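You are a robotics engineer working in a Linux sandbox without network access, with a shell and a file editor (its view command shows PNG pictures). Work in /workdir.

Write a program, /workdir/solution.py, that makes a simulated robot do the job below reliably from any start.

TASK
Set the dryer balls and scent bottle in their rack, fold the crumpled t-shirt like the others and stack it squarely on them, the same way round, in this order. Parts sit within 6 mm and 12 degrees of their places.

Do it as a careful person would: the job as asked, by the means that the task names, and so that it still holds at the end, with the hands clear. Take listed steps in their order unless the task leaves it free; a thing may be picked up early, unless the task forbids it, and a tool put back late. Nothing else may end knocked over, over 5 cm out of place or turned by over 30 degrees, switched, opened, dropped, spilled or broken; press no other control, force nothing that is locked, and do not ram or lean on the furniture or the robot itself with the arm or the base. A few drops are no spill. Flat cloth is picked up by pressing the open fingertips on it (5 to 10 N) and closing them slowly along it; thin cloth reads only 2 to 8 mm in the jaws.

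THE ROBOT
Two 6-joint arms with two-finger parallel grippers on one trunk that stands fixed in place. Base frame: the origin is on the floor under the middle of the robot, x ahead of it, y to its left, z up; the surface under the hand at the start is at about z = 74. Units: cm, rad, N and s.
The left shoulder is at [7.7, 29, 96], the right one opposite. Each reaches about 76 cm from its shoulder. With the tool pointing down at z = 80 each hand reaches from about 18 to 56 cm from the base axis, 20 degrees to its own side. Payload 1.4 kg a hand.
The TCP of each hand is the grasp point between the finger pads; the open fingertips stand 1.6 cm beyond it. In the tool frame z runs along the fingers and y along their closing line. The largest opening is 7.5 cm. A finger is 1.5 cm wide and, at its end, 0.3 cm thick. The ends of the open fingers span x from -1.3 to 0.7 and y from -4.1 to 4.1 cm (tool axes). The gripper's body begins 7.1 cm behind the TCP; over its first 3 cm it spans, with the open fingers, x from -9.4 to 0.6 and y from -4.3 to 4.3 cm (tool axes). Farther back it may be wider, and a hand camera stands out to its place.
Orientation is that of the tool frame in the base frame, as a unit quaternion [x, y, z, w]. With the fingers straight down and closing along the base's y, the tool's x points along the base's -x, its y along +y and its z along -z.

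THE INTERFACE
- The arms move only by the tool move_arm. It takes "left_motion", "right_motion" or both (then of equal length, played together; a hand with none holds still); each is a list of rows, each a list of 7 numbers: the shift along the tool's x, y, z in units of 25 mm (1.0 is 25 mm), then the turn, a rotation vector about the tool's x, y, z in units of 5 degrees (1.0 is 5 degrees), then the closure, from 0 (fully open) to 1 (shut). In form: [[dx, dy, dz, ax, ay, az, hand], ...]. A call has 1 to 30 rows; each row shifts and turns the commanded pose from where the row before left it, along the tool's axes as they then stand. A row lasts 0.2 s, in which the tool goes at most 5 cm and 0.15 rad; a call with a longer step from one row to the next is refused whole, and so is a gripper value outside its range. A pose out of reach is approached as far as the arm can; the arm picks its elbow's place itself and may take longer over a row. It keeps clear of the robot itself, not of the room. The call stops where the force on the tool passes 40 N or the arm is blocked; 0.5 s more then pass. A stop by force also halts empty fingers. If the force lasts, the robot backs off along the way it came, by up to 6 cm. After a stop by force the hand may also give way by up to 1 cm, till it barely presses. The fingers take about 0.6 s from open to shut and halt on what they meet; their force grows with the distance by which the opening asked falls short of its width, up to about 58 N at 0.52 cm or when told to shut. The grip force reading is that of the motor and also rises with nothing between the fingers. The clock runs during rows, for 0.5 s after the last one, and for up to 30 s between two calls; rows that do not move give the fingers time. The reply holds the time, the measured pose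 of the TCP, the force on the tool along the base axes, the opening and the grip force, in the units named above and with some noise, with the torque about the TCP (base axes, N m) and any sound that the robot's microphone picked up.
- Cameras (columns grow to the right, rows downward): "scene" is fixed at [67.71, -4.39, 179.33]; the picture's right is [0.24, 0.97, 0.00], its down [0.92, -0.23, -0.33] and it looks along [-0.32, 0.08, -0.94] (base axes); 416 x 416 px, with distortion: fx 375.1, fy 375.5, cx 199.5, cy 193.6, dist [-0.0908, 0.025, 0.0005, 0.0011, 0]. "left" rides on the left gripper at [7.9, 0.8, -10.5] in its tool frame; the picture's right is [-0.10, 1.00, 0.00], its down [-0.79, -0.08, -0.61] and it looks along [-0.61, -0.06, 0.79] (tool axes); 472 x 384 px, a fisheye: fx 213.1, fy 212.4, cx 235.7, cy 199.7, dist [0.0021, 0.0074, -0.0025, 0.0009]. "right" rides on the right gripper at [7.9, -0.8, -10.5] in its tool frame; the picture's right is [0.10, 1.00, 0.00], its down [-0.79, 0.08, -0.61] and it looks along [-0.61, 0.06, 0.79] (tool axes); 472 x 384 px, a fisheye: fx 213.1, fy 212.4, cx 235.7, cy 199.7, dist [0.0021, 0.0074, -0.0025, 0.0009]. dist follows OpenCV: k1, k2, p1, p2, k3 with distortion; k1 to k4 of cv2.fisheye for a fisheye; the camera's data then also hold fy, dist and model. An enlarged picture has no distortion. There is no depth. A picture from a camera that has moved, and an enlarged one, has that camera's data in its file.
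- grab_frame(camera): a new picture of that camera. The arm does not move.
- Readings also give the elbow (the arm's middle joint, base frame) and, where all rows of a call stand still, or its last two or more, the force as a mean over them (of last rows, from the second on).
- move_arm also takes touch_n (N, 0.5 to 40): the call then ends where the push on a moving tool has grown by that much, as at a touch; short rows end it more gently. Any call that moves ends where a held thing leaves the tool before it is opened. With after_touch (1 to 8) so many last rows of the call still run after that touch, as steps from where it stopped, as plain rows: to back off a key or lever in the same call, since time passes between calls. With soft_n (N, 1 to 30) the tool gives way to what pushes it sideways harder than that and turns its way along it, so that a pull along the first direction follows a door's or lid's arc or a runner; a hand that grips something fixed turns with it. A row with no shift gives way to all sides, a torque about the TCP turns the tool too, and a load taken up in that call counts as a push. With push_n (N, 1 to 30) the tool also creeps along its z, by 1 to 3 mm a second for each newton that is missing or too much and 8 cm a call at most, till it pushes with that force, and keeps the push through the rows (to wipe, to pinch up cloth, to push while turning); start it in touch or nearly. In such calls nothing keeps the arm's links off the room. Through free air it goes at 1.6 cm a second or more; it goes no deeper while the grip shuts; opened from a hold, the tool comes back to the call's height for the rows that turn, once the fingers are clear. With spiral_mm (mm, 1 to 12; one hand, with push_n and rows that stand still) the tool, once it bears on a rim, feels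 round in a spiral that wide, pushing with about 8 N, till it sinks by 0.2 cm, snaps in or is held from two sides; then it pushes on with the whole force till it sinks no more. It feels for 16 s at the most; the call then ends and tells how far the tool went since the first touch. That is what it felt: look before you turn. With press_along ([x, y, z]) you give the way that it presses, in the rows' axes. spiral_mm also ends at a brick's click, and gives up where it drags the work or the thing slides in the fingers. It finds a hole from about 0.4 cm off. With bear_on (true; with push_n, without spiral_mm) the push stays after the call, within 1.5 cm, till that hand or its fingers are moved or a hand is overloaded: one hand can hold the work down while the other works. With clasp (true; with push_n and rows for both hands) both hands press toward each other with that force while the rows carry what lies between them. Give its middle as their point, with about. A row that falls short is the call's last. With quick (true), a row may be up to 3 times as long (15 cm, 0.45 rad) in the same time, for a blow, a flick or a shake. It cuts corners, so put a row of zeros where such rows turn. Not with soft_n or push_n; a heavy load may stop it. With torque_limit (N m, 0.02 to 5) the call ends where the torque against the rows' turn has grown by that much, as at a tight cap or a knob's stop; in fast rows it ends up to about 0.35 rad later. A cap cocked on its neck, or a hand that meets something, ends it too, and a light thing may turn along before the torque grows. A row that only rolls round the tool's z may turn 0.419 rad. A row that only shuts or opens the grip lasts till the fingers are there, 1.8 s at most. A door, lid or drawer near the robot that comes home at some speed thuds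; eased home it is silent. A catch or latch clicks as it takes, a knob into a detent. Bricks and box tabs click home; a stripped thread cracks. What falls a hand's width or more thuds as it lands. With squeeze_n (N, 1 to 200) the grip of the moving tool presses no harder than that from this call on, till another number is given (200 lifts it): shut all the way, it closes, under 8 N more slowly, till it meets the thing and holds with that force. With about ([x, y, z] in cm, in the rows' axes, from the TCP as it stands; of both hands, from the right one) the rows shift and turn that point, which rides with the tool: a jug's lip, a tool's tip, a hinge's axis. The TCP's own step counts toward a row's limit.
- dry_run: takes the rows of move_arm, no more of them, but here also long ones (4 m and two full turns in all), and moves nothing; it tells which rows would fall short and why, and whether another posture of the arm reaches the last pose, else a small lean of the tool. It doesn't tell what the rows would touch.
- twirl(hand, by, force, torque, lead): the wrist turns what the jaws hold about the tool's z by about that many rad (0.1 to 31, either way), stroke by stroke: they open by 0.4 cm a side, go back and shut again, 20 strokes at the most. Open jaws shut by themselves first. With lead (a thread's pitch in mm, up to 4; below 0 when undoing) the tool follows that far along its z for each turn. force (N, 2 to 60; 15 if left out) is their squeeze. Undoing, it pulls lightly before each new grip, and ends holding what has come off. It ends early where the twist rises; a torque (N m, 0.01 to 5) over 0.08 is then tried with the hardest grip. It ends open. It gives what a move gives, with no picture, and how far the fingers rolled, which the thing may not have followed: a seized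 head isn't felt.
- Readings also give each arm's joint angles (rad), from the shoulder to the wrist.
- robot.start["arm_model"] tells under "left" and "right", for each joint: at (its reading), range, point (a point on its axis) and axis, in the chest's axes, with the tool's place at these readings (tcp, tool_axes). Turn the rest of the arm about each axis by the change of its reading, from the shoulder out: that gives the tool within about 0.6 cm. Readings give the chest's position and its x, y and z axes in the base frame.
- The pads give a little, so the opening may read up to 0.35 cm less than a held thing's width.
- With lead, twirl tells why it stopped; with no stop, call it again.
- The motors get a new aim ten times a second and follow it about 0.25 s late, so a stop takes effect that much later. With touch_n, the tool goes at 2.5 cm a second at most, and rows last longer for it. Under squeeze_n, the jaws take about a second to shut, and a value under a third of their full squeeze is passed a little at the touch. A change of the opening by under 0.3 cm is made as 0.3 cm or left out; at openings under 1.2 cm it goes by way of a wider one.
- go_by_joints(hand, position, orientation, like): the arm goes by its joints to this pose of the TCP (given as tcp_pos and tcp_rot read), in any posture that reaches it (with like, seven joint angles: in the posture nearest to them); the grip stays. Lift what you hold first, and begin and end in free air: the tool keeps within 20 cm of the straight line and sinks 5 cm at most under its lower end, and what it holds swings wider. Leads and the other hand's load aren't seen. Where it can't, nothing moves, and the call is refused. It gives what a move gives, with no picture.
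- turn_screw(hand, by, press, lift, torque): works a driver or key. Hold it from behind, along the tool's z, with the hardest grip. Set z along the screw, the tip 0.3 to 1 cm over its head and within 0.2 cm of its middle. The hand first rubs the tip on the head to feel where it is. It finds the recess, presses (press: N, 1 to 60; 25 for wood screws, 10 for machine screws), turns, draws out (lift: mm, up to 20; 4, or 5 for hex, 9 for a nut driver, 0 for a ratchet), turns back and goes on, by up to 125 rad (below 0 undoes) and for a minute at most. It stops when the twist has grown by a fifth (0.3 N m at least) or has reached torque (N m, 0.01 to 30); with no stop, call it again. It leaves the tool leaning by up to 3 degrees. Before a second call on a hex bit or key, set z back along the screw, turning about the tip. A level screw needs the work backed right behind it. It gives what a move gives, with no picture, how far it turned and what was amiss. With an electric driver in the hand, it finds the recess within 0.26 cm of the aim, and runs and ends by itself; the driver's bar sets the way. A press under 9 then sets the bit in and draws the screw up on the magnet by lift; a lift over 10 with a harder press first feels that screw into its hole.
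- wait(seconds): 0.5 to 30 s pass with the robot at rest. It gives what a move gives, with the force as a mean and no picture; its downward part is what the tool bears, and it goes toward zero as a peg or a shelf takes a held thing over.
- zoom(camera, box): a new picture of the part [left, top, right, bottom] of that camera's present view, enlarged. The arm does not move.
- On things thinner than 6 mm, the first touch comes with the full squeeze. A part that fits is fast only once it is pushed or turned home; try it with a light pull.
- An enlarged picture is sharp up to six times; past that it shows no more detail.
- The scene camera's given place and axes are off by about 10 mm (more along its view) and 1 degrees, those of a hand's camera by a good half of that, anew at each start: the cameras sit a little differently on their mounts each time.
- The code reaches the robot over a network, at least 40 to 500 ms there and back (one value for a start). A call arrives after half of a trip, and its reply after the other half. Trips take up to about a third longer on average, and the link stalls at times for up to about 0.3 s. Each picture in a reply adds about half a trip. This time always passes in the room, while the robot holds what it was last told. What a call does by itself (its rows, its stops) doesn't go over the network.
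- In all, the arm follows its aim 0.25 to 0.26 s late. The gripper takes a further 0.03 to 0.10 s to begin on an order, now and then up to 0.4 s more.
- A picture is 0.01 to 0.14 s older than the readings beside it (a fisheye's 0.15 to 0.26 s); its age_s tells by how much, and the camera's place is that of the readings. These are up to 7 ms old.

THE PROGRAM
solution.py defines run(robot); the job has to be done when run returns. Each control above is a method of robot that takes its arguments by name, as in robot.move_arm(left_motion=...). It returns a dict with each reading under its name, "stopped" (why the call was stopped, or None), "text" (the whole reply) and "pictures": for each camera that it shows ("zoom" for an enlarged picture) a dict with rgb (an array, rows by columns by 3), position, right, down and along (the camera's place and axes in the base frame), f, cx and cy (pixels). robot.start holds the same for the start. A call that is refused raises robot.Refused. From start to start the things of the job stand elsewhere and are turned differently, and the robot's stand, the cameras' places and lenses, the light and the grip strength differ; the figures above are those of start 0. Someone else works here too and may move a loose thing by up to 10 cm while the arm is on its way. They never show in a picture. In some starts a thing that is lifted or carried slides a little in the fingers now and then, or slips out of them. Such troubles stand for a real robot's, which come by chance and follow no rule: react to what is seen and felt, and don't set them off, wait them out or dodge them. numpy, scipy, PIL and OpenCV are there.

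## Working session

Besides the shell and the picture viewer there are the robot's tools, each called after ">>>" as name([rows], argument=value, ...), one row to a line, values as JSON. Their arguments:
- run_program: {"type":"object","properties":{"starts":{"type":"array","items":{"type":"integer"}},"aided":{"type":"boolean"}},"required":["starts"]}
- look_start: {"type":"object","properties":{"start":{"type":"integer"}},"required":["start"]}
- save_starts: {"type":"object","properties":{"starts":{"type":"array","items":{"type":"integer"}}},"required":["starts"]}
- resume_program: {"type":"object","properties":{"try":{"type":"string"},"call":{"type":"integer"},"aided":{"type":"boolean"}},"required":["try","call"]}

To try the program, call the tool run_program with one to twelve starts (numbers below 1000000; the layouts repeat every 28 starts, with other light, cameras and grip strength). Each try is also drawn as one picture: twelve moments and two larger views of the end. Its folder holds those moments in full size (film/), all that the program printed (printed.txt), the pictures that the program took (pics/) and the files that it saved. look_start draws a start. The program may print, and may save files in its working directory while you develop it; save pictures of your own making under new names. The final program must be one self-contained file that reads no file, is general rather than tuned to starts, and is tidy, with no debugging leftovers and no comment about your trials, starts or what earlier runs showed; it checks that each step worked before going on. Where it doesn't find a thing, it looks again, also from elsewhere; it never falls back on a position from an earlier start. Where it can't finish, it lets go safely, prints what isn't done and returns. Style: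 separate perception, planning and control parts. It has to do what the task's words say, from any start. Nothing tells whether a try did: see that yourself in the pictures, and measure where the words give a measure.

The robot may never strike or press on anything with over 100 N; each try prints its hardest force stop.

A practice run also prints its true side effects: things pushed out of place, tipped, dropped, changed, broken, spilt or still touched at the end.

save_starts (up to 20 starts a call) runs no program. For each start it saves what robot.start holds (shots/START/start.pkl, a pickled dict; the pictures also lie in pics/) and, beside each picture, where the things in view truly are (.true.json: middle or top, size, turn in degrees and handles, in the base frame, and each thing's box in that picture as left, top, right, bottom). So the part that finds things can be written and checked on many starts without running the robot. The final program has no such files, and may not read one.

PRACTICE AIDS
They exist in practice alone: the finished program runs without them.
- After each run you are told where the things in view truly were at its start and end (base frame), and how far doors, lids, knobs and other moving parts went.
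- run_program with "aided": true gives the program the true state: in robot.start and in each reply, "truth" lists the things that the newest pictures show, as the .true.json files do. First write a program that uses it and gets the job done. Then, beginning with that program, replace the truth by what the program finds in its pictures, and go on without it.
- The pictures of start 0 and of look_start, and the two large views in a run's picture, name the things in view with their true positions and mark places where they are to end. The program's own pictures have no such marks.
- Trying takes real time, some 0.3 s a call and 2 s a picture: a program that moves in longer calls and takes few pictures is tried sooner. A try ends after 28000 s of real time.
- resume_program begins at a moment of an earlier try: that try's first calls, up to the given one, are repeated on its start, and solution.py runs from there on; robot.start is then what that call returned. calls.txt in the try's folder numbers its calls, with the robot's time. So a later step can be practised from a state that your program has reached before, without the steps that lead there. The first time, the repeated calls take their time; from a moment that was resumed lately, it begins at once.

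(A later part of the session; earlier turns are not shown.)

```bash
cd /workdir; cat src/h_fold.py
```

```text
CLOTH_FORCE, CLOTH_THICKNESS = 40.0, 0.1
HEM_WIDTH, SHOULDER_WIDTH, FOLDED_LENGTH = 18.2, 19.2, 22.3
HEAP_AREA, HEAP_DIRECTIONS = 450.0, (125.0, 192.0)


class ClothHands:
    """Pinches cloth that the scene camera has shown, carries it and lets it go."""

    def __init__(self, place):
        self.place, self.arms, self.eyes = place, place.arms, place.eyes
        self.offsets, self.held, self.caution = {hand: [] for hand in SIDE}, {}, 1.2

    def offset(self, hand, point):
        """By how much the arm's readings differ from the scene camera's view near a point, as learned at the pinches."""
        known = self.offsets[hand] + [(point + (60.0, 0.0, 0.0), np.zeros(3))]
        weights = [0.7 ** (len(known) - k) / (length((point - spot)[:2]) + 2.0) ** 3 for k, (spot, _) in enumerate(known)]
        return np.average([offset for _, offset in known], axis=0, weights=weights)

    def plan(self, options, waypoints):
        """The score, the pinches and the paths of the best carry that the robot allows."""
        for score, pinches, paths in plan_carries(options, waypoints, self.place.obstacles()):
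            if len(pinches) == 1 or self.arms.keep_apart(paths, self.caution):
                return score, pinches, paths
        return -math.inf, None, None

    def plan_alone(self, options, waypoints):
        """The pinch of the hand that follows the waypoints better."""
        return max((self.plan({hand: options[hand]}, {hand: waypoints}) for hand in options), key=first)[1]

    def sight(self, hand, shirt, spot):
        """Where a spot of the shirt lies in the arm's readings, told by the shirt's rim in the picture from above."""
        view, guess = self.eyes.hand(hand), self.offset(hand, spot) * (1, 1, 0)
        rim = shirt.rim[length(shirt.rim - spot[:2]) < 18.0]
        seen, turn, match = register(view, at(rim, CLOTH_Z) + guess, shirt.outward(rim), spot + guess,
                                     np.array([1.3, 1.3, 0.8, 0.06, 0.06, 0.05]), 0.5)
        tip = view.tool.pos + view.tool.rot @ FINGERTIP
        log('   sight', hand, spot[:2], 'guess', guess, 'offset', tip + (seen - tip) @ turn - spot, '%.2f' % match)  #D
        if match < 0.55:
            raise Trouble("the shirt does not lie where it did")
        return tip + (seen - tip) @ turn

    def rehearse(self, shirt, paths, spots):
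        """Takes the empty hands to where a carry will end, to learn how their readings differ there, and back."""
        above = {hand: raised(path[0], SAFE_Z - path[0].pos[2]) for hand, path in paths.items()}
        self.arms.travel(above)
        self.arms.move({hand: [raised(path[-1], 3.0)] for hand, path in paths.items()})
        for hand, spot in spots.items():
            self.offsets[hand].append((spot, self.sight(hand, shirt, spot) - spot))
        self.arms.move({hand: [pose] for hand, pose in above.items()})

    def miss(self, hand, shirt, pinch):
        """The way along the table from the fingertips, which bear on it, to the spot that they are to pinch."""
        view = self.eyes.hand(hand)
        tip = view.tool.pos + view.tool.rot @ fingertip(pinch.pose.rot)
        distances = length(shirt.rim - pinch.spot[:2])
        rim = shirt.rim[distances < distances.min() + 5.0]
        seen, _, match = register(view, tip + at(rim - pinch.spot[:2], 0.3), shirt.outward(rim), tip,
                                  np.array([0.9, 0.9, 0.15, 0.04, 0.04, 0.05]), 1.0)
        log('   miss', hand, seen - tip, '%.2f' % match, 'z %.1f' % tip[2])  #D
        return (seen - tip) * (1, 1, 0) * (match > 0.5)

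    def tip(self, hand, pinch):
        pose = self.arms.pose(hand)
        return pose.pos + pose.rot @ fingertip(pinch.pose.rot)

    def touch(self, shirt, pinches, aims):
        """Brings the fingertips down on their spots. Mends the aims, which are in the arms' readings, where they miss."""
        arms, hands = self.arms, list(aims)
        for last_try in (False, False, True):
            above = {hand: arms.pose(hand).pos - self.tip(hand, pinches[hand]) + aims[hand] + 2.0 * UP for hand in hands}
            arms.shift({hand: above[hand] - arms.pose(hand).pos for hand in hands})
            arms.settle(above, 0.35, 2, (1, 1, 0))
            arms.press(hands, 2.0)
            for hand in hands[:]:
                miss, tip, spot = self.miss(hand, shirt, pinches[hand]), self.tip(hand, pinches[hand]), pinches[hand].spot
                self.offsets[hand].append((spot, tip + miss - 0.4 * UP - spot))
                aims[hand] = at(aims[hand] + miss, min(tip[2], aims[hand][2] + 0.5))
                if length(miss) < 0.8 or last_try:
                    hands.remove(hand)
            if not hands:
                return
            self.hover(hands)

    def hover(self, hands):
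        self.arms.shift({hand: (4.3 + self.arms.lag(hand)) * UP for hand in hands})

    def pinch(self, shirt, pinches, opening=3.5):
        arms = self.arms
        if not pinches:
            raise Trouble("the hands cannot reach the shirt")
        arms.park([hand for hand in SIDE if hand not in pinches])
        arms.plan_opening(pinches, opening)
        log('  pinch', {h: (p.spot[:2], int(p.yaw), p.tilt, round(float(p.score), 1)) for h, p in pinches.items()})  #D
        arms.travel({hand: shifted(pinch.pose, self.offset(hand, pinch.spot) + 4.0 * UP) for hand, pinch in pinches.items()})
        aims = {hand: self.sight(hand, shirt, pinch.spot) for hand, pinch in pinches.items()}
        self.held = dict(pinches)
        for wider in (0.5, 1.2, None):
            self.touch(shirt, pinches, aims)
            arms.shut(aims, CLOTH_FORCE)
            log('   shut', [arms.opening(h) for h in aims])  #D
            aims = {hand: aim for hand, aim in aims.items() if arms.opening(hand) < CLOTH_THICKNESS}
            if not aims or not wider:
                break
            self.hover(aims)
            arms.set_opening(aims, opening + wider)
        self.check()

    def check(self):
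        for hand in self.held:
            if self.arms.opening(hand) < CLOTH_THICKNESS:
                raise Trouble(f"the {hand} hand holds no cloth")

    def carry(self, waypoints, step=3.0, settle=False):
        paths = {}
        for hand, pinch in self.held.items():
            ahead = [Waypoint(point + self.offset(hand, point), turn, lean) for point, turn, lean in waypoints[hand]]
            paths[hand] = follow(hand, pinch, ahead, np.zeros((0, 4)), NEEDED_EASINGS)[0]
            if paths[hand] is None:
                raise Trouble(f"the {hand} arm cannot carry the shirt there")
        self.arms.move(paths, step)
        if settle:
            self.arms.settle({hand: path[-1].pos for hand, path in paths.items()}, 0.45, 1, (1, 1, 0))
        log('   carried', {h: (self.arms.pose(h).pos - p[-1].pos, self.arms.opening(h)) for h, p in paths.items()})  #D
        self.check()

    def release(self, onward=(0.0, 0.0), opening=2.7):
        """Lets go and rises; moving onward meanwhile lays the pinched edge down."""
        hands, self.held = list(self.held), {}
        if hands:
            self.arms.set_opening(hands, opening)
            self.arms.shift({hand: at(onward, 5.0) for hand in hands})

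    def put_down(self, spot):
        """Ends a carry that went wrong: brings the cloth down near a free spot if it hangs high, and lets go."""
        if self.arms.unsure == set(SIDE):
            self.caution = min(self.caution + 1.0, 3.2)
        middle = np.mean([self.arms.aim[hand].pos for hand in self.held] or [np.zeros(3)], axis=0)
        try:
            if middle[2] > 90.0:
                self.arms.shift({hand: at(spot, 85.0) - middle for hand in self.held})
        except Trouble as trouble:
            print(f"Putting the shirt down: {trouble}.")
        try:
            self.release()
        except Trouble as trouble:
            print(f"Letting the shirt go: {trouble}.")


class Folding:
    """Spreads the shirt, folds it and stacks it on the pile."""

    def __init__(self, place):
        self.place, self.arms, self.eyes, self.hands = place, place.arms, place.eyes, ClothHands(place)
        self.site = self.frame = None
        self.chance = np.random.default_rng(0)

    def run(self):
        place = self.place
        place.cloth = np.zeros((0, 2))
        place.find_pile()
        self.site = Site(place.table, place.rack, place.pile, self.eyes.scene())
        self.spread(True)
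        self.fold_sides()
        self.attempt("Folding the shirt in half", self.fold_in_half)
        self.attempt("Stacking the shirt", self.stack)
        return []

    def recover(self, name, trouble):
        print(f"{name}: {trouble}.")
        self.hands.put_down(self.site.middle)

    def attempt(self, name, step, *arguments):
        for _ in range(3):
            try:
                return step(*arguments)
            except Trouble as trouble:
                self.recover(name, trouble)
        raise Trouble(name.lower() + " did not work")

    def edge_options(self, hand, shirt, near, inside, slack=20):
        """The pinches that take the shirt's rim near a place, so far inside it."""
        rim = shirt.nearest(near)
        outward = shirt.outward(rim)
        return pinch_options(hand, at(rim - inside * outward, TABLE_Z), angle_of(outward), slack, self.place.obstacles())

    # Spreading

    def spread(self, heaped):
        """Lays the shirt out flat and face down, with the collar toward the robot."""
        doubt, laid = 0.0, False
        for count in range(20):
            mark('spread', self)  #D
            try:
                shirt = self.place.look_at_shirt()
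                collar, misfit = find_collar(shirt)
                body, body_misfit = find_body(shirt)
                log('shirt', shirt.centre, 'area %.0f collar' % shirt.area, collar.origin, '%.0f %.2f body %.0f %.2f' % (collar.heading, misfit, body.heading, body_misfit), shirt.face_up, ts())  #D
                if laid and misfit < 0.36 and not shirt.face_up:
                    self.frame = body_frame(shirt, collar)
                    if lies_flat(shirt, self.frame, 1.0 + 0.03 * count):
                        return
                body = body if body_misfit < 0.9 else None
                known = collar if misfit + doubt < 0.36 and shirt.area > 700.0 else body if doubt < 0.2 else None
                doubt, laid = doubt + 0.07, False
                laid = bool(known) and self.lay_by_shoulders(shirt, known)
                if laid:
                    continue
                doubt = 0.0
                if heaped and count < 3 and shirt.area < HEAP_AREA:
                    self.open_heap(shirt)
                elif not any(self.shake_out(shirt, pair) for pair in corner_pairs(shirt, body, self.chance)):
                    self.fetch(shirt)
            except Trouble as trouble:
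                self.recover("Spreading the shirt", trouble)
        raise Trouble("the shirt could not be spread out")

    def open_heap(self, shirt):
        """Shakes a heap out by its corners on the near side. If the hands cannot take both, draws the left one out first."""
        corners = shirt.corners()
        pair = corners[[(corners @ unit(direction)).argmax() for direction in HEAP_DIRECTIONS]]
        if not self.shake_out(shirt, pair) and not any(self.tug(shirt, pair[0], 8.0 * unit(way)) for way in (100, 130, 70)):
            raise Trouble("the hands cannot reach the heap")

    def fetch(self, shirt):
        """Drags a shirt that two hands cannot take toward the middle of the free table."""
        way = self.site.middle - shirt.centre + self.chance.normal(0.0, 3.0, 2)
        corners = sorted(shirt.corners(), key=lambda corner: -corner @ way)
        if not any(self.tug(shirt, corner, way * (1.0 + 6.0 / length(way))) for corner in corners):
            raise Trouble("the hands cannot reach the shirt")

    def tug(self, shirt, corner, way):
        """Draws a corner along the table with either hand. Gives whether the arms can do so."""
        waypoints = [Waypoint(at(corner + share * way, TABLE_Z + 2.0), 0.0, None) for share in (0.1, 0.5, 1.0)]
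        pinches = self.hands.plan_alone({hand: self.edge_options(hand, shirt, corner, 0.9, 50) for hand in SIDE}, waypoints)
        if pinches:
            log('  tug', way)  #D
            self.hands.pinch(shirt, pinches, 3.0)
            self.hands.carry({hand: waypoints for hand in pinches})
            self.hands.release(way / length(way), 3.0)
        return bool(pinches)

    def plan_lay(self, options, goals, lay, width=None):
        """The pinches and the goal of the first lay that the arms can make."""
        if all(options.values()):
            start, apart = bar_frame({hand: options[hand][0].spot for hand in SIDE})
            for goal in goals * int(abs(wrap(start.heading)) < 115):
                stations = hoist_stations(start, goal, lay) + lay_stations(goal, lay)
                widths = [apart] * len(HOIST) + [max(apart, width or apart)] * len(lay)
                waypoints = {hand: [bar_waypoints([station], wide, start.heading)[hand][0] for station, wide in zip(stations, widths)]
                             for hand in SIDE}
                pinches = self.hands.plan(options, waypoints)[1]
                if pinches:
                    return pinches, goal
        return None, None

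    def shake_out(self, shirt, pair):
        """Lifts the shirt by two corners, draws them apart and lays it down away from the robot. Gives whether the arms can do so."""
        hands = self.hands
        options = {hand: self.edge_options(hand, shirt, corner, 0.9, 50) for hand, corner in zip(SIDE, pair)}
        pinches, goal = self.plan_lay(options, self.site.for_shaking[:2], LAY_AWAY, SHAKE_WIDTH)
        if pinches is None:
            return False
        hands.pinch(shirt, pinches, 3.0)
        start, width = bar_frame({hand: pinch.spot for hand, pinch in pinches.items()})
        hoist = hoist_stations(start, goal, LAY_AWAY)
        hands.carry(bar_waypoints(hoist, width, start.heading), 4.0)
        while width < SHAKE_WIDTH:
            before, step = self.span(), min(7.0, SHAKE_WIDTH - width)
            hands.carry(bar_waypoints(hoist[-1:], width + step, start.heading))
            if self.span() - before < step - 2.2:
                width = self.span() - 1.0
                log('   taut at', width)  #D
                break
            width += step
        hands.carry(bar_waypoints(lay_stations(goal, LAY_AWAY), width, start.heading), 4.0)
        hands.release(opening=3.0)
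        return True

    def span(self):
        return length(self.arms.pose("left").pos - self.arms.pose("right").pos)

    def lay_by_shoulders(self, shirt, collar):
        """Lifts the shirt by its shoulders and lays it down toward the robot, which leaves it face down.

        Gives whether the arms can do so."""
        hands, face = self.hands, -1.0 if shirt.face_up else 1.0
        options = {hand: self.edge_options(hand, shirt, collar.world((3.4, face * side * SHOULDER_GRIP)), 0.5, 30)
                   for hand, side in SIDE.items()}
        pinches, goal = self.plan_lay(options, self.site.for_folding, LAY_TOWARD)
        if pinches is None:
            return False
        hands.pinch(shirt, pinches)
        start, width = bar_frame({hand: pinch.spot for hand, pinch in pinches.items()})
        hands.carry(bar_waypoints(hoist_stations(start, goal, LAY_TOWARD), width + 0.3, start.heading), 4.0)
        hands.carry(bar_waypoints(lay_stations(goal, LAY_TOWARD), width + 0.3, start.heading))
        hands.release(-3.0 * unit(goal.heading), 3.0)
        return True

    # Folding

    def look(self):
        shirt = self.place.look_at_shirt()
        self.frame = follow_neck(shirt, self.frame)
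        log('strip', self.frame.origin, *np.array([shirt.sides(self.frame, a) for a in (5, 9, 13, 18, 23, 28, 34, 39)]).T, ts())  #D
        return shirt

    def fold_flap(self, shirt, grip, side, width, stations, lift, drop):
        """Turns the cloth at a place over, so that the shirt gets this width at the stations along its axis.

        The hand stops short, and goes on by what the scene camera shows of the crease."""
        frame, hands = self.frame, self.hands
        other = np.mean([abs(shirt.sides(frame, ahead)[int(side < 0)]) for ahead in stations])
        crease = side * (width / 2 + np.clip(width / 2 - other, -0.7, 0.7) * (other < width / 2 + 2.5))
        held = np.array([grip[0], 2 * crease - grip[1] + 1.5 * side])
        waypoints = flap_waypoints(frame.world(grip), frame.world(held), lift, drop)
        height = waypoints[-1].point[2]
        options = {hand: pinch_options(hand, at(frame.world(grip), TABLE_Z), frame.heading + 90 * side, 30, self.place.obstacles())
                   for hand in SIDE}
        pinches = hands.plan_alone(options, waypoints + [Waypoint(at(frame.world(held - (0.0, 3.0 * side)), height), 0.0, None)])
        hands.pinch(shirt, pinches)
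        for _ in range(4):
            hands.carry({hand: waypoints for hand in pinches}, 2.0, settle=True)
            view = self.eyes.zoom(frame.world((np.mean(stations), crease)), 16.0)
            points = find_crease(view, frame, stations, side)
            log('   crease %.1f' % crease, 'held', held, points[:, 0].astype(int), points[:, 1])  #D
            pull = crease_pull(points, held, crease) if len(points) else np.array([0.0, 2 * crease - grip[1] - held[1]])
            if abs(pull[0]) < 1.2 and pull[1] * side > -0.6:
                break
            held = np.clip(held + pull, (grip[0] - 5.0, -9.0), (grip[0] + 3.0, 9.0))
            waypoints = [Waypoint(at(frame.world(held), height), 0.0, None)]
        hands.release(-1.0 * side * frame.axes[1])

    def fold_hem_corner(self, side):
        shirt = self.look()
        ahead = shirt.end(self.frame, side * 12.0) - 3.0
        grip = (ahead, shirt.sides(self.frame, ahead)[int(side > 0)] - side)
        self.fold_flap(shirt, grip, side, HEM_WIDTH, ahead + np.array([-2.0, -1.0, 0.0, 1.0]), 4.5, 1.2)

    def fold_sleeve(self, side):
        shirt = self.look()
        rim = self.frame.local(shirt.rim)
        outermost = rim[side * rim[:, 1] > (side * rim[:, 1]).max() - 1.0].mean(axis=0)
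        self.fold_flap(shirt, outermost - (0.0, 0.6 * side), side, SHOULDER_WIDTH, np.arange(6.0, 21.0, 2.0), 7.0, 1.5)

    def fold_sides(self):
        mark('sides', self)  #D
        for step, side in itertools.product((self.fold_hem_corner, self.fold_sleeve), (1, -1)):
            self.attempt("Folding a side in", step, side)

    def fold_in_half(self):
        """Lifts the neck, which draws the hem nearer, and lays it just beyond the hem."""
        mark('half', self)  #D
        hands, shirt = self.hands, self.look()
        frame = body_frame(shirt, self.frame)
        strip = np.mean([shirt.end(frame, across) for across in (-6.0, 0.0, 6.0)])
        backward = Frame(frame.origin, frame.heading + 180)
        spots = {hand: at(frame.world((0.5 - shirt.end(backward, -side * NECK_GRIP), side * NECK_GRIP)), TABLE_Z)
                 for hand, side in SIDE.items()}
        options = {hand: pinch_options(hand, spots[hand], backward.heading - 10 * side, 20, self.place.obstacles())
                   for hand, side in SIDE.items()}
        waypoints = neck_waypoints(frame, NECK_LIFT + half_fold_stations(strip - 12.0))
        _, pinches, paths = hands.plan(options, waypoints)
        log('   half', frame.origin, '%.1f strip %.1f' % (frame.heading, strip), spots)  #D
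        if pinches:
            hands.rehearse(shirt, paths, {hand: at(waypoints[hand][-1].point, TABLE_Z) for hand in SIDE})
        hands.pinch(shirt, pinches)
        hands.carry(neck_waypoints(frame, NECK_LIFT))
        middle = frame.world((22.0, 0.0))
        lying = find_shirt(self.eyes.zoom(middle, 24.0), middle, 26.0, self.place.pile)
        if lying is None:
            raise Trouble("the hem is not seen")
        hem = np.mean([lying.end(frame, across) for across in (-6.0, 0.0, 6.0)])
        aside = np.mean([lying.sides(frame, hem - back) for back in (3.0, 5.0, 7.0)])
        log('   hem %.1f aside %.1f' % (hem, aside), ts())  #D
        frame = Frame(frame.world((0.0, np.clip(aside, -2.0, 2.0))), frame.heading)
        beyond = np.clip(2 * FOLDED_LENGTH - strip - 3.0, 0.0, 2.5)
        hands.carry(neck_waypoints(frame, half_fold_stations(hem + beyond)), settle=True)
        hands.release(2.0 * unit(frame.heading), 2.3)
        self.frame = Frame(frame.world((hem - 9.0, 0.0)), frame.heading)

    # Stacking

    def stack(self):
        mark('stack', self)  #D
        place, hands = self.place, self.hands
        place.look_at_pile(14.0)
        shirt = place.look_at_shirt()
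        package, misses = snap_frame(shirt, Frame(shirt.centre, self.frame.heading), spaced(FOLDED_OUTLINE, 1.0)[0])
        log('package', package.origin, '%.1f' % package.heading, 'miss %.1f %.1f' % (misses.mean(), misses.max()), package.local(shirt.rim).min(0), package.local(shirt.rim).max(0), ts())  #D
        waypoints = {"right": square_drag(package, place.pile)}
        options = pinch_options("right", at(package.world(CORNER_GRIP), TABLE_Z), package.heading + angle_of(CORNER_GRIP), 10,
                                place.obstacles())
        hands.pinch(shirt, hands.plan({"right": options}, waypoints)[1], 4.5)
        hands.offsets["right"].append((at(place.pile.origin, TABLE_Z), np.zeros(3)))
        hands.carry(waypoints, settle=True)
        self.arms.shift({"right": -1.0 * UP})
        hands.release(opening=3.7)
        mark('stacked', self)  #D
        self.arms.travel({"right": lookout("right", at(place.pile.origin, PILE_Z), 20.0)})
        self.eyes.hand("right")
        log('end', ts(), te())  #D
        self.arms.park()
```

```bash
cd /workdir; cat src/e_plan_cloth.py
```

```text
PINCH_TILTS = (0, 12, -12, 24, -24, 31, -31, 38, -38, 44)
PLANNED_EASINGS = easings(range(-20, 101, 4), (0, 12, 24), (0.0,))
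NEEDED_EASINGS = easings(range(-20, 101, 4), (0, 12, 24, 36), (0.0, 1.5, -1.5, 3.0, -3.0, 5.0))
DIP = 5.0
HANG_Z = 116.0
HOIST = ((84.0, 0.1, 0.03), (94.0, 0.45, 0.15), (104.0, 0.8, 0.3), (113.0, 1.0, 0.45), (HANG_Z, 1.0, 0.6), (HANG_Z, 1.0, 1.0))
LAY_AWAY = ((-35.0, 110.5, 0), (-20.0, 88.5, 0), (-8.0, 79.7, 0), (0.0, 77.8, 0))
LAY_TOWARD = ((43.5, 112.0, 0), (34.5, 100.0, 0), (24.0, 90.0, 20), (11.5, 80.0, 25), (3.0, 75.5, 25))
NECK_LIFT = [(2.3, 79.0, 0.0), (0.5, 86.0, 0.3), (-0.5, 93.0, 0.3)]
SHAKE_WIDTH, SHOULDER_GRIP, NECK_GRIP = 35.0, 11.5, 7.3
CORNER_GRIP = np.array([-9.2, -7.4])
TRAIL, LAST_LEG = 9.0, 20.0

Pinch = namedtuple("Pinch", "score spot pose yaw tilt")
Waypoint = namedtuple("Waypoint", "point turn lean")


def fingertip(rot):
    """The point between the fingertips (tool axes) that meets the table first."""
    return FINGERTIP - (np.clip(5 * rot[2, 0], -1.0, 1.0), 0.0, 0.0)


def pinch_options(hand, spot, outward, slack, obstacles, dip=DIP):
    """The ways for a hand to pinch cloth at a spot, closing along the direction outward, give or take slack.

    The outer finger dips, so that it gets under the cloth's edge."""
    out, options = at(unit(bearing(hand, spot)), 0.0), []
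    for side, turn, tilt in itertools.product((-90, 90), range(-slack, slack + 1, 10), PINCH_TILTS):
        yaw = outward + side + turn
        rot = attitude(yaw, tilt * unit(yaw) - dip * unit(outward + turn))
        pose = Pose(spot - rot @ fingertip(rot), rot)
        if all(reachable(hand, shifted(pose, shift)) for shift in (0.7 * out - 2 * UP, 4 * UP - out, 4 * UP)):
            room = min(clearance(pose, 4.0, obstacles), 1.0)
            ease = 0.012 * abs(tilt) + 0.0006 * turn ** 2 + 0.001 * abs(wrap(yaw - bearing(hand, spot)))
            options += [Pinch(room - ease, spot, pose, yaw, tilt)] * int(room > -1.0)
    return options


def follow(hand, pinch, waypoints, obstacles, ways=PLANNED_EASINGS):
    """The poses that lead the pinched cloth through the waypoints, or None, and the mean strain of their easing.

    A waypoint without a lean keeps the tilt of the pinch; a lean that cannot be had is lessened."""
    found = []
    for point, turn, lean in waypoints:
        yaw = pinch.yaw + turn
        leans = [pinch.tilt * unit(yaw)] if lean is None else [lean] + [0.5 * lean, 0.0 * lean] * bool(lean.any())
        poses = ((strain + 15.0 * k, pose) for k, lean in enumerate(leans)
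                 for strain, pose in eased(hand, point, yaw, lean, fingertip(pinch.pose.rot), ways))
        found.append(next(((strain, pose) for strain, pose in poses
                           if reachable(hand, pose, 0.05) and clearance(pose, 0.0, obstacles) > 0.5), None))
        if found[-1] is None:
            return None, math.inf
    return list(map(last, found)), np.mean(list(map(first, found)))


def carries(hand, options, waypoints, obstacles):
    """Scores, pinches and paths for the best of a hand's pinches with which it can follow its waypoints."""
    found = []
    for pinch in sorted(options, key=first, reverse=True)[:70]:
        poses, strain = follow(hand, pinch, waypoints, obstacles - (0.0, 0.0, 0.0, 1.0))
        if poses:
            found.append((pinch.score - 0.01 * strain, pinch, [pinch.pose] + poses))
    return found


def plan_carries(options, waypoints, obstacles, count=6):
    """The best choices of a pinch for each hand, as scores, pinches and paths. Two arms had better keep apart."""
    hands = list(options)
    found = [carries(hand, options[hand], waypoints[hand], obstacles) for hand in hands] if all(options.values()) else [[]]
    if not all(found):
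        return []
    scores = sum(np.ix_(*(list(map(first, choices)) for choices in found)))
    if len(hands) == 2:
        a, b = (np.array([[np.column_stack(arm_balls(hand, pose)) for pose in path] for _, _, path in choices])
                for hand, choices in zip(hands, found))
        gaps = np.array([(length(one[:, :, None, :3] - b[:, :, None, :, :3]) - one[:, :, None, 3] - b[:, :, None, :, 3])
                         .min(axis=(1, 2, 3)) for one in a])
        scores = scores + 0.4 * np.minimum(gaps, 3.0) + 0.1 * np.minimum(gaps, 5.0)
    best = zip(*np.unravel_index(np.argsort(-scores, axis=None)[:3 * count:3], scores.shape))
    return [(scores[index], *({hand: choices[k][part] for hand, choices, k in zip(hands, found, index)} for part in (1, 2)))
            for index in best]


def bar_frame(spots):
    """The frame between two pinched spots, with the left hand's on its left, and their distance."""
    way = (spots["left"] - spots["right"])[:2]
    return Frame((spots["left"] + spots["right"]) / 2, angle_of(way) - 90), length(way)


def bar_waypoints(stations, width, heading):
    """Both hands' waypoints for stations of frame, height and lean, from pinches made with the bar at this heading."""
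    return {hand: [Waypoint(at(frame.world((0.0, side * width / 2)), z), wrap(frame.heading - heading), lean * unit(frame.heading))
                   for frame, z, lean in stations] for hand, side in SIDE.items()}


def hoist_stations(start, goal, lay):
    """Stations that lift the bar from its start to where a lay into the goal frame begins."""
    way, turn = goal.world((lay[0][0], 0.0)) - start.origin, wrap(goal.heading - start.heading)
    return [(Frame(start.origin + moved * way, start.heading + turned * turn), z, 0) for z, turned, moved in HOIST]


def lay_stations(goal, lay):
    return [(Frame(goal.world((ahead, 0.0)), goal.heading), z, lean) for ahead, z, lean in lay]


def corner_pairs(shirt, body, chance):
    """Pairs of corners for the left and the right hand to shake the shirt out by, the most promising first.

    A shirt whose body is known is best taken by the hem, so that it comes to lie face down, or else by one side."""
    pairs = []
    if body:
        face = -1.0 if shirt.face_up else 1.0
        sides = [[shirt.nearest(body.world((ahead, side * across))) for ahead, across in ((45.0, 18.0), (14.0, 26.0))]
                 for side in (face, -face)]
        pairs = [(sides[0][0], sides[1][0])] + [side[::order] for side in sides for order in (1, -1)]
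    corners = sorted(shirt.corners(), key=lambda corner: angle_of(corner - shirt.centre))
    others = [(skip + chance.uniform(0.0, 1.2) + 0.02 * (corner + corners[k - skip])[0], corner, corners[k - skip])
              for skip in (1, 2) for k, corner in enumerate(corners) if skip < len(corners)]
    pairs += [sorted(pair, key=last, reverse=True) for _, *pair in sorted(others, key=first)]
    return [pair for pair in pairs if 10.0 < length(pair[0] - pair[1]) < 42.0]


def flap_waypoints(start, end, lift, drop):
    """An arc that turns a flap over and ends by drop above the cloth."""
    lift = min(lift, 0.42 * length(end - start))
    return [Waypoint(at(start + (end - start) * (1 - math.cos(math.pi * share)) / 2,
                        TABLE_Z + 0.6 + lift * math.sin(math.pi * share) + drop * share), 0.0, None)
            for share in (0.2, 0.4, 0.6, 0.8, 1.0)]


def crease_pull(points, held, crease):
    """How to move the held edge of a flap so that its crease, now through the points, comes to lie at this distance from the axis."""
    middle = points.mean(axis=0)
    ahead, across = (points - middle).T
    slope = ahead @ across / (ahead @ ahead + 40.0)
    now = middle[1] + slope * (held[0] - middle[0])
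    return np.clip(1.7 * np.array([slope * (held[1] - now), crease - now]), (-2.5, -3.5), (2.5, 3.5))


def neck_waypoints(frame, stations):
    """Both hands' waypoints at the neck, for stations of distance along the shirt, height and share of the wrist's turn."""
    return {hand: [Waypoint(at(frame.world((ahead, side * (NECK_GRIP - 0.2))), z), 10.0 * side * share, None)
                   for ahead, z, share in stations] for hand, side in SIDE.items()}


def half_fold_stations(end):
    """The arc that carries the raised neck over the fold, down to so far along the shirt."""
    arc = [(end - 20.5 + 20.0 * math.sin(angle), 75.5 + 18.0 * math.cos(angle), 0.3 + 0.55 * math.sin(angle))
           for angle in np.radians([10, 30, 55, 75])]
    return arc + [(end, 76.0, 1.0)]


def drag_waypoints(package, pile, direction):
    """A way that draws a folded shirt by its corner onto the pile; its last leg comes from this direction of the pile's frame.

    The hand turns as the shirt trails behind it."""
    x, y = CORNER_GRIP + LAST_LEG * unit(direction)
    points = [at(package.world(CORNER_GRIP), TABLE_Z + 2.0)]
    x0, y0 = pile.local(points[0])
    way = [(np.interp(across, (y + 4.0, max(y0, 30.0)), (x + 1.0, x0)), across, z)
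           for across, z in ((24.0, 77.5), (16.0, 83.0), (y + 4.0, 86.5)) if across < y0 - 3.0]
    way += [(x, y, 87.0), (*(CORNER_GRIP + 0.45 * LAST_LEG * unit(direction)), 84.0), (*CORNER_GRIP, 80.0)]
    points += [at(pile.world(point[:2]), point[2]) for point in way]
    start = trail = package.heading + angle_of(CORNER_GRIP)
    waypoints = [Waypoint(points[0], 0.0, np.zeros(2))]
        count = int(length(b - a) / 9.0) + 1
        for share in np.arange(1, count + 1) / count:
            for _ in range(10):
                trail += math.degrees(math.sin(math.radians(angle_of(b - a) - trail)) * length((b - a)[:2]) / (10 * count * TRAIL))
            waypoints.append(Waypoint(a + share * (b - a), trail - start, np.zeros(2)))
    return waypoints


def square_drag(package, pile):
    """The way onto the pile at whose end the shirt lies square with it."""
    ways = [drag_waypoints(package, pile, direction) for direction in range(20, 50)]
    log('   direction', 20 + np.argmin([abs(wrap(package.heading + way[-1].turn - pile.heading)) for way in ways]))  #D
    return min(ways, key=lambda way: abs(wrap(package.heading + way[-1].turn - pile.heading)))


class Site:
    """Chooses where on the table the shirt is laid: clear of the rack and the pile, in reach and in view."""

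    def __init__(self, table, rack, pile, camera):
        self.table, self.rack, self.pile, self.camera = table, rack, pile, camera
        self.for_shaking, self.for_folding = self._for_shaking(), self._for_folding()
        self.middle = self.for_shaking[0].world((-14.0, 0.0))

    def _best(self, x_range, margins):
        grid = np.moveaxis(np.mgrid[x_range[0]:x_range[1]:1.5, -48:20:1.5, -30:61:5], 0, -1).reshape(-1, 3)
        c, s = (wave(np.radians(grid[:, 2:])) for wave in (np.cos, np.sin))

        def world(points):
            x, y = np.reshape(points, (-1, 2)).T
            return grid[:, None, :2] + np.stack([c * x - s * y, s * x + c * y], axis=-1)

        terms = np.array([term.min(axis=1) for term in margins(world)])
        scores = -1.5 * np.log(np.exp(-np.maximum(terms, -40) / 1.5).sum(axis=0)) - 0.015 * np.abs(grid[:, 2] - 5)
        frames = []
        for index in np.argsort(-scores)[:600]:
            if len(frames) < 5 and all(length((grid[index] - (*f.origin, f.heading)) * (1, 1, 0.3)) > 3.0 for f in frames):
                if not frames: log('   site', grid[index], terms[:, index])  #D
                frames.append(Frame(grid[index, :2], grid[index, 2]))
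        return frames

    def _room(self, points):
        return np.minimum(self.rack.distance(points, RACK_SIZE), self.pile.distance(points, PILE_SIZE)) - 1.0

    def _in_view(self, points):
        pixels = self.camera.pixels(at(points, TABLE_Z))
        return 0.3 * np.minimum(pixels, self.camera.lit.shape[::-1] - pixels).min(axis=-1) + 3.0

    def _for_shaking(self):
        """Frames in which a lay away from the robot may end."""
        cover = np.array([(x, y) for x in (-28, -19, -10, 0) for y in (-1, -0.5, 0, 0.5, 1)]) * (1, 21)
        cover[:5, 1] *= 0.55

        def margins(world):
            yield self._room(world(cover))
            yield self._in_view(world(cover))
            yield world([(-29, -8), (-29, 8)])[..., 0] - max(self.table.near + 1.0, 24.0)
            yield self.table.far - world(cover[-5:])[..., 0]
            for hand, side in SIDE.items():
                yield 67.5 - stretch(hand, world((0.0, side * SHAKE_WIDTH / 2)))
                yield world((LAY_AWAY[0][0], side * SHAKE_WIDTH / 2))[..., 0] - 25.0
        return self._best((46, 75), margins)

    def _for_folding(self):
        """Frames for the flat shirt."""
        cover = np.vstack([spaced(SHIRT_OUTLINE, 4.0)[0], list(itertools.product((12, 22, 32), (-8, 0, 8)))])

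        def either(points):
            return np.minimum(stretch("left", points), stretch("right", points))

        def margins(world):
            yield self._room(world(cover))
            yield self._in_view(world(cover[::2]))
            yield world([(2.0, -NECK_GRIP), (2.0, NECK_GRIP)])[..., 0] - max(self.table.near + 1.5, 25.5)
            yield self.table.far - world(cover[::2])[..., 0]
            yield 66.0 - either(world([(39.5, -14.3), (39.5, 14.3), (15.0, -22.0), (15.0, 22.0)]))
            for hand, side in SIDE.items():
                yield 73.0 - stretch(hand, world((LAY_TOWARD[0][0], side * SHOULDER_GRIP)))
                yield 66.0 - stretch(hand, world([(30.0, side * NECK_GRIP), (2.0, side * NECK_GRIP)]))
        return self._best((20, 42), margins)
```

```bash
cd /workdir; cat src/a_head.py src/c_eyes.py src/f_control.py src/z_run.py
```

```text
"""Rack the dryer balls and the scent bottle, fold the t-shirt and stack it on the pile.

The file has five parts: geometry, perception, planning, control and the job itself.
Lengths are in cm and angles in degrees, in the robot's base frame, unless a name says otherwise.
"""
import itertools
import math
import re
import time
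from collections import namedtuple

import cv2
import numpy as np
from scipy import ndimage
from scipy.optimize import least_squares
from scipy.spatial.transform import Rotation

SIDE = {"left": 1.0, "right": -1.0}
OTHER = {"left": "right", "right": "left"}
TABLE_Z = 74.0
UP = np.array([0.0, 0.0, 1.0])

BALL_RADIUS = 2.6
BALL_Z = TABLE_Z + BALL_RADIUS
SEATED_BALL_Z = TABLE_Z + 3.5
BOTTLE_RADIUS, BOTTLE_HEIGHT = 1.2, 6.4
CAP_RADIUS, CAP_FOOT = 0.9, 4.7

RACK_SIZE = (13.2, 24.4)
RACK_Z = TABLE_Z + 1.8
SEATS = np.array([(u, v) for v in (-8.8, -2.1, 4.6) for u in (-3.4, 3.4)])
SEAT_RADIUS = 2.0
SOCKET = np.array([0.0, 10.2])
SOCKET_RADIUS, SOCKET_DEPTH = 1.35, 1.3

PILE_SIZE = (22.9, 18.9)
PILE_Z = TABLE_Z + 4.2


class Trouble(Exception):
    """A step did not work out."""


# ----------------------------------------------------------------------------------------------
# Geometry
# ----------------------------------------------------------------------------------------------

def unit(angle):
    return np.array([math.cos(math.radians(angle)), math.sin(math.radians(angle))])


def angle_of(vector):
    return math.degrees(math.atan2(vector[1], vector[0]))


def wrap(angle, period=360.0):
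    return (angle + period / 2) % period - period / 2


def length(vector):
    return np.linalg.norm(vector, axis=-1)


def first(items):
    return items[0]


def last(items):
    return items[-1]


def at(xy, z):
    """Points of the plane, raised to the height z."""
    xy = np.asarray(xy, float)[..., :2]
    return np.concatenate([xy, np.broadcast_to(z, xy.shape[:-1])[..., None]], axis=-1)


class Frame:
    """A place and a heading on the table."""

    def __init__(self, origin, heading):
        self.origin, self.heading = np.array(origin[:2], float), float(heading)
        self.axes = np.array([unit(heading), unit(heading + 90)])

    def world(self, local):
        return self.origin + np.asarray(local, float) @ self.axes

    def local(self, world):
        return (np.asarray(world, float)[..., :2] - self.origin) @ self.axes.T

    def distance(self, world, size):
        """Signed distance of points from the rectangle of this size round the origin."""
        beyond = np.abs(self.local(world)) - np.array(size) / 2
        return length(np.maximum(beyond, 0)) + np.minimum(beyond.max(axis=-1), 0)


def turn_about(vector):
    """The rotation matrix of a rotation vector in rad."""
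    return cv2.Rodrigues(np.asarray(vector, float))[0]


def attitude(yaw, lean=(0.0, 0.0)):
    """A hand pointing down, closing along yaw + 90, its fingers leaning toward the vector lean."""
    c, s = unit(yaw)
    upright = np.array([[-c, -s, 0.0], [-s, c, 0.0], [0.0, 0.0, -1.0]])
    return turn_about(np.radians([lean[1], -lean[0], 0.0])) @ upright


def yaw_and_lean(rot):
    """The inverse of attitude."""
    fingers = rot[:, 2]
    lean = unit(angle_of(fingers)) * math.degrees(math.acos(min(1.0, max(-1.0, -fingers[2]))))
    upright = turn_about(np.radians([-lean[1], lean[0], 0.0])) @ rot
    return angle_of(-upright[:, 0]), lean


Pose = namedtuple("Pose", "pos rot")

JOINT_LOW = (-2.583, -1.536, 0.5, -1.536, 0.035, -2.059)
JOINT_HIGH = (3.019, 2.059, 3.054, 1.536, 3.107, 2.059)
UPPER_ARM, FOREARM, WRIST_LINK, ELBOW_BEND = 26.4, 25.225, 7.4, 0.2402
WRIST = np.array([-4.4, 0.0, -16.63])
FINGERTIP = np.array([-0.3, 0.0, 1.6])


def arm_base(hand):
    return np.array([6.0, 30.0 * SIDE[hand]])


def bearing(hand, point):
    return angle_of(np.asarray(point)[:2] - arm_base(hand))


def stretch(hand, point):
    """How far a point lies from the arm's upright axis."""
    return length(np.asarray(point)[..., :2] - arm_base(hand))


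def joints(hand, pose):
    """The joint angles (rad) that give this pose, or None if it is too far."""
    side = SIDE[hand]
    wx, wy, wz = (pose.pos + pose.rot @ WRIST - (6.0, 30.0 * side, 96.0)).tolist()
    swing = math.atan2(wy, wx)
    c, s = math.cos(swing), math.sin(swing)
    (xx, yx, zx), (xy, yy, zy), (_, _, zz) = pose.rot.tolist()
    pitch = math.atan2(zx * c + zy * s, zz) % (2 * math.pi)
    out = math.hypot(wx, wy) - 2.0 - WRIST_LINK * math.sin(pitch)
    up = wz - WRIST_LINK * math.cos(pitch)
    cosine = (out ** 2 + up ** 2 - UPPER_ARM ** 2 - FOREARM ** 2) / (2 * UPPER_ARM * FOREARM)
    if abs(cosine) >= 1:
        return None
    bend = math.acos(cosine)
    shoulder = math.atan2(out, up) - math.atan2(FOREARM * math.sin(bend), UPPER_ARM + FOREARM * cosine)
    elbow = bend + ELBOW_BEND
    sway = math.asin(max(-1.0, min(1.0, zy * c - zx * s)))
    roll = math.atan2(xy * c - xx * s, yy * c - yx * s)
    return -side * swing, shoulder, elbow, pitch - shoulder - elbow, math.pi / 2 + side * sway, -side * roll


def body_gap(pose):
    """The free space between a hand and the robot's stand, trunk and shoulders."""
    centres, radii = hand_balls(pose)
    x, y, z = centres.T
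    stand = np.maximum(x - 18.3, np.maximum(z - 86.3, np.abs(y) - 44.0))
    trunk = np.maximum(x - 14.5, np.abs(y) - 20.0)
    shoulder = np.hypot(x - 7.7, np.abs(y) - 30.0) - 6.0 + np.maximum(z - 99.0, 0.0)
    return (np.minimum(np.minimum(stand, trunk), shoulder) - radii).min()


def reachable(hand, pose, margin=0.06):
    """Whether the arm can take this pose, clear of its joints' ends and of the robot's body."""
    angles = joints(hand, pose)
    if angles is None or not all(lo + margin < q < hi - margin for lo, q, hi in zip(JOINT_LOW, angles, JOINT_HIGH)):
        return False
    return pose.pos[0] > 38.0 or body_gap(pose) > 25.0 * margin


HAND_BALLS = np.array([  # x, y, z in the tool frame and radius of the balls that stand in for a hand
    (-1.5, 0.0, -3.5, 2.0), (-1.5, -3.0, -8.5, 2.2), (-1.5, 3.0, -8.5, 2.2), (-7.2, -2.2, -8.8, 2.2),
    (-7.2, 2.2, -8.8, 2.2), (-4.4, 0.0, -11.0, 4.6), (-4.4, 0.0, -16.6, 5.0), (8.2, 0.0, -10.8, 2.0),
    (3.5, 0.0, -13.5, 1.2)])


def hand_balls(pose):
    return pose.pos + HAND_BALLS[:, :3] @ pose.rot.T, HAND_BALLS[:, 3]


def arm_balls(hand, pose):
    """Centres and radii of balls that cover the hand and the forearm."""
    centres, radii = hand_balls(pose)
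    angles = joints(hand, pose)
    if angles is None:
        return centres, radii
    swing, shoulder, elbow, wrist = angles[:4]
    out = at(unit(math.degrees(-SIDE[hand] * swing)), 0.0)
    joint = at(arm_base(hand), 96.0) + 2.0 * out + UPPER_ARM * (math.sin(shoulder) * out + math.cos(shoulder) * UP)
    pitch = shoulder + elbow + wrist
    end = pose.pos + pose.rot @ WRIST - WRIST_LINK * (math.sin(pitch) * out + math.cos(pitch) * UP)
    return np.vstack([centres, np.linspace(joint, end, 5)]), np.append(radii, [4.5] * 5)


def arm_gap(left, right):
    """The free space between the two arms at these poses."""
    (a, ra), (b, rb) = arm_balls("left", left), arm_balls("right", right)
    return (length(a[:, None] - b) - ra[:, None] - rb).min()


def drawn_together(left, right, by):
    """The two poses, each moved by so much along the line between the arms' nearest parts."""
    (a, ra), (b, rb) = arm_balls("left", left), arm_balls("right", right)
    i, j = np.unravel_index((length(a[:, None] - b) - ra[:, None] - rb).argmin(), (len(a), len(b)))
    way = by * (b[j] - a[i]) / length(b[j] - a[i])
    return Pose(left.pos + way, left.rot), Pose(right.pos - way, right.rot)

class Eyes:
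    """Takes the pictures and corrects them for the cameras' errors."""

    def __init__(self, robot, arms):
        self.robot, self.arms = robot, arms
        self.offset = np.zeros(3)
        self.scene_camera = View(robot.start["pictures"]["scene"])
        self.wood = {name: wood_tone(View(robot.start["pictures"][name])) for name in ("scene", *SIDE)}
        self.mount_errors = {hand: [mount_error(View(robot.start["pictures"][hand]), arms.pose(hand))] for hand in SIDE}

    def _arm_screens(self, hands):
        return [ball for hand in hands for ball in zip(*arm_balls(hand, self.arms.pose(hand)))]

    def _scene_view(self, picture):
        view = View(picture, self.wood["scene"])
        view.position += self.offset
        view.screens = self._arm_screens(SIDE)
        keep(view, self.wood['scene'])  #D
        return view

    def scene(self):
        return self._scene_view(self.robot.grab_frame(camera="scene")["pictures"]["scene"])

    def zoom(self, centre, half):
        """The scene camera's enlarged view of a round patch of the table."""
        rim = at(np.array([unit(a) for a in range(0, 360, 30)]) * half + centre[:2], TABLE_Z + 2) - self.offset
        pixels, most = self.scene_camera.pixels(rim), min(self.scene_camera.lit.shape) - 1
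        side = int(min(np.ptp(pixels, axis=0).max(), most))
        left, top = np.clip((pixels.min(axis=0) + pixels.max(axis=0) - side) / 2, 0, most - side).astype(int).tolist()
        return self._scene_view(self.robot.zoom(camera="scene", box=[left, top, left + side, top + side])["pictures"]["zoom"])

    def hand(self, hand):
        time.sleep(PICTURE_LAG)
        view = View(self.robot.grab_frame(camera=hand)["pictures"][hand], self.wood[hand])
        tool, opening = self.arms.pose(hand), self.arms.opening(hand)
        if opening > 7.4 and len(self.mount_errors[hand]) < 5:
            self.mount_errors[hand].append(mount_error(view, tool))
        view.position += tool.rot @ np.median(self.mount_errors[hand], axis=0)
        view.tool, view.opening, view.screens = tool, opening, self._arm_screens([OTHER[hand]])
        keep(view, self.wood[hand])  #D
        return view


# ----------------------------------------------------------------------------------------------
# Control
# ----------------------------------------------------------------------------------------------

FULL_OPENING = 7.5


class Arms:
    """Moves the hands. The rows of move_arm are relative, so it keeps track of the commanded poses."""

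    def __init__(self, robot):
        self.robot, self.reading = robot, robot.start
        self.aim = {hand: self.pose(hand) for hand in SIDE}
        self.closure = {hand: 0.0 for hand in SIDE}
        self.unsure = set(SIDE)

    def pose(self, hand):
        return Pose(np.array(self.reading[hand + "_tcp_pos"]), Rotation.from_quat(self.reading[hand + "_tcp_rot"]).as_matrix())

    def opening(self, hand):
        return self.reading[hand + "_opening"]

    def load(self, hand):
        """The upward push on the hand, in N."""
        return self.reading[hand + "_ft_force"][2]

    def lag(self, hand):
        """How far the hand stays above its commanded height."""
        return self.pose(hand).pos[2] - self.aim[hand].pos[2]

    def _motions(self, rows):
        return {hand + "_motion": [[*map(float, row), self.closure[hand]] for row in rows[hand]] for hand in rows}

    def keep_apart(self, paths, margin):
        """Whether the robot lets the two hands follow these paths together, even if each strays by margin toward the other."""
        routes = [route(hand, self.aim[hand], paths[hand][0]) + paths[hand][1:] for hand in SIDE]
        tracks = zip(*(drawn_together(left, right, margin) for left, right in zip(*routes)))
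        rows = {hand: rows_between([self.aim[hand], *track]) for hand, track in zip(SIDE, tracks)}
        reply = self.robot.dry_run(**self._motions(rows))
        if "other arm" in reply["text"]: log('   dry', '%.1f' % min(map(arm_gap, *routes)), reply["text"][:100])  #D
        return "other arm" not in reply["text"]

    def _send(self, rows, **options):
        self.reading = self.robot.move_arm(**self._motions(rows), **options)
        if self.reading["stopped"]:
            log('   !! STOP', self.reading["stopped"], {h: self.pose(h).pos for h in rows})  #D
            self.aim.update({hand: self.pose(hand) for hand in rows})
            self.unsure.update(rows)

    def _short_row(self):
        """The number of the row that fell short of its pose in the last call, or None."""
        notes = [value for name, value in self.reading.items() if "out of reach" in name]
        if notes: log('   !! SHORT', {k: v for k, v in self.reading.items() if "out of reach" in k}, {h: self.pose(h).pos for h in SIDE})  #D
        return min((int(number) for note in notes for number in re.findall(r"\d+", note)[:1]), default=None)

    def move(self, paths, step=4.5):
        """Leads the hands along their paths, in step with each other. A stiff joint may block an arm; it then starts anew."""
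        tracks, hitches = weave(self.aim, paths, step), 0
        while min(map(len, tracks.values())) > 1:
            parts = {hand: track[:31] for hand, track in tracks.items()}
            self._send({hand: rows_between(part) for hand, part in parts.items()})
            stop = self.reading["stopped"]
            if stop and ("blocked" not in stop or hitches == 2):
                raise Trouble("the arm was " + stop.split(";")[0])
            if stop:
                if all(length(self.aim[hand].pos - paths[hand][-1].pos) < 1.5 for hand in paths):
                    return
                row, hitches = int(re.findall(r"\d+", stop)[0]), hitches + 1
                tracks = weave(self.aim, {hand: track[row:] for hand, track in tracks.items()}, step)
                continue
            short = self._short_row()
            self.aim.update({hand: part[min(short or 30, len(part) - 1)] for hand, part in parts.items()})
            if short:
                self.unsure.update(parts)
                raise Trouble("the arm fell short of a pose")
            tracks = {hand: track[30:] for hand, track in tracks.items()}

    def shift(self, shifts, step=3.0):
        self.move({hand: [shifted(self.aim[hand], shift)] for hand, shift in shifts.items()}, step)

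    def travel(self, goals, height=SAFE_Z):
        self.move({hand: route(hand, self.aim[hand], goal, height) for hand, goal in goals.items()})

    def settle(self, places, tolerance=0.3, tries=3, axes=(1, 1, 1)):
        """Moves the command on till the soft arms have truly brought their TCPs to the places."""
        for _ in range(tries):
            errors = {hand: (place - self.pose(hand).pos) * axes for hand, place in places.items()}
            errors = {hand: error for hand, error in errors.items() if length(error) > tolerance}
            if errors:
                self.shift({hand: error * min(1.0, 4.0 / length(error)) for hand, error in errors.items()})

    def press(self, hands, height):
        """Lowers the hands, which have just come down to about this height over the table, till they bear on it.

        A far arm is softer, so it takes longer steps, and its hand would slide outward."""
        stretches = {hand: stretch(hand, self.aim[hand].pos) for hand in hands}
        inward = {hand: np.interp(far, (45.0, 66.0), (0.0, -0.8)) * unit(bearing(hand, self.aim[hand].pos))
                  for hand, far in stretches.items()}
        self.shift({hand: at(shift, -height - 0.3) for hand, shift in inward.items()}, 0.6)
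        steps = {hand: np.interp(far, (40.0, 54.0), (0.7, 1.1)) for hand, far in stretches.items()}
        for n in range(5):
            before = {hand: self.pose(hand).pos[2] for hand in steps}
            self.shift({hand: -step * UP for hand, step in steps.items()}, 1.2)
            steps = {hand: step for hand, step in steps.items()
                     if before[hand] - self.pose(hand).pos[2] > 0.4 * step or self.lag(hand) < 1.4 * step}
            if not steps:
                break
        log('   press', n, {h: 'lag %.1f F %.0f' % (self.lag(h), self.load(h)) for h in hands})  #D

    def plan_opening(self, hands, opening):
        """Has the fingers go to this opening with the next move."""
        self.closure.update({hand: round(1 - opening / FULL_OPENING, 3) for hand in hands})

    def set_opening(self, hands, opening, **options):
        self.plan_opening(hands, opening)
        self._send({hand: np.zeros((1, 6)) for hand in hands}, **options)

    def shut(self, hands, force):
        self.set_opening(hands, 0.0, squeeze_n=force)

    def park(self, hands=tuple(SIDE)):
        """Takes the hands out of the way and out of the scene camera's view: together, or else one after the other."""
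        for group in (hands, *([hand] for hand in hands)):
            away = {hand: park_pose(hand) for hand in group if length(self.aim[hand].pos - park_pose(hand).pos) > 0.5}
            try:
                if away:
                    self.travel(away)
            except Trouble as trouble:
                print(f"Clearing the table: {trouble}.")
        for hand in self.unsure & set(hands):
            pose = park_pose(hand)
            self.reading = self.robot.go_by_joints(hand=hand, position=pose.pos.tolist(),
                                                   orientation=Rotation.from_matrix(pose.rot).as_quat().tolist(),
                                                   like=list(self.reading[hand + "_joint angles"]))
            self.aim[hand] = pose
            self.unsure.discard(hand)


def run(robot):
    robot = spy(robot)  #D
    place = Workplace(robot)
    place.find_table_and_rack()
    undone = Racking(place).run()
    try:
        undone += Folding(place).run()
    except Trouble as trouble:
        undone.append(str(trouble))
    print("Not done: " + "; ".join(undone) if undone else "Done.")
```

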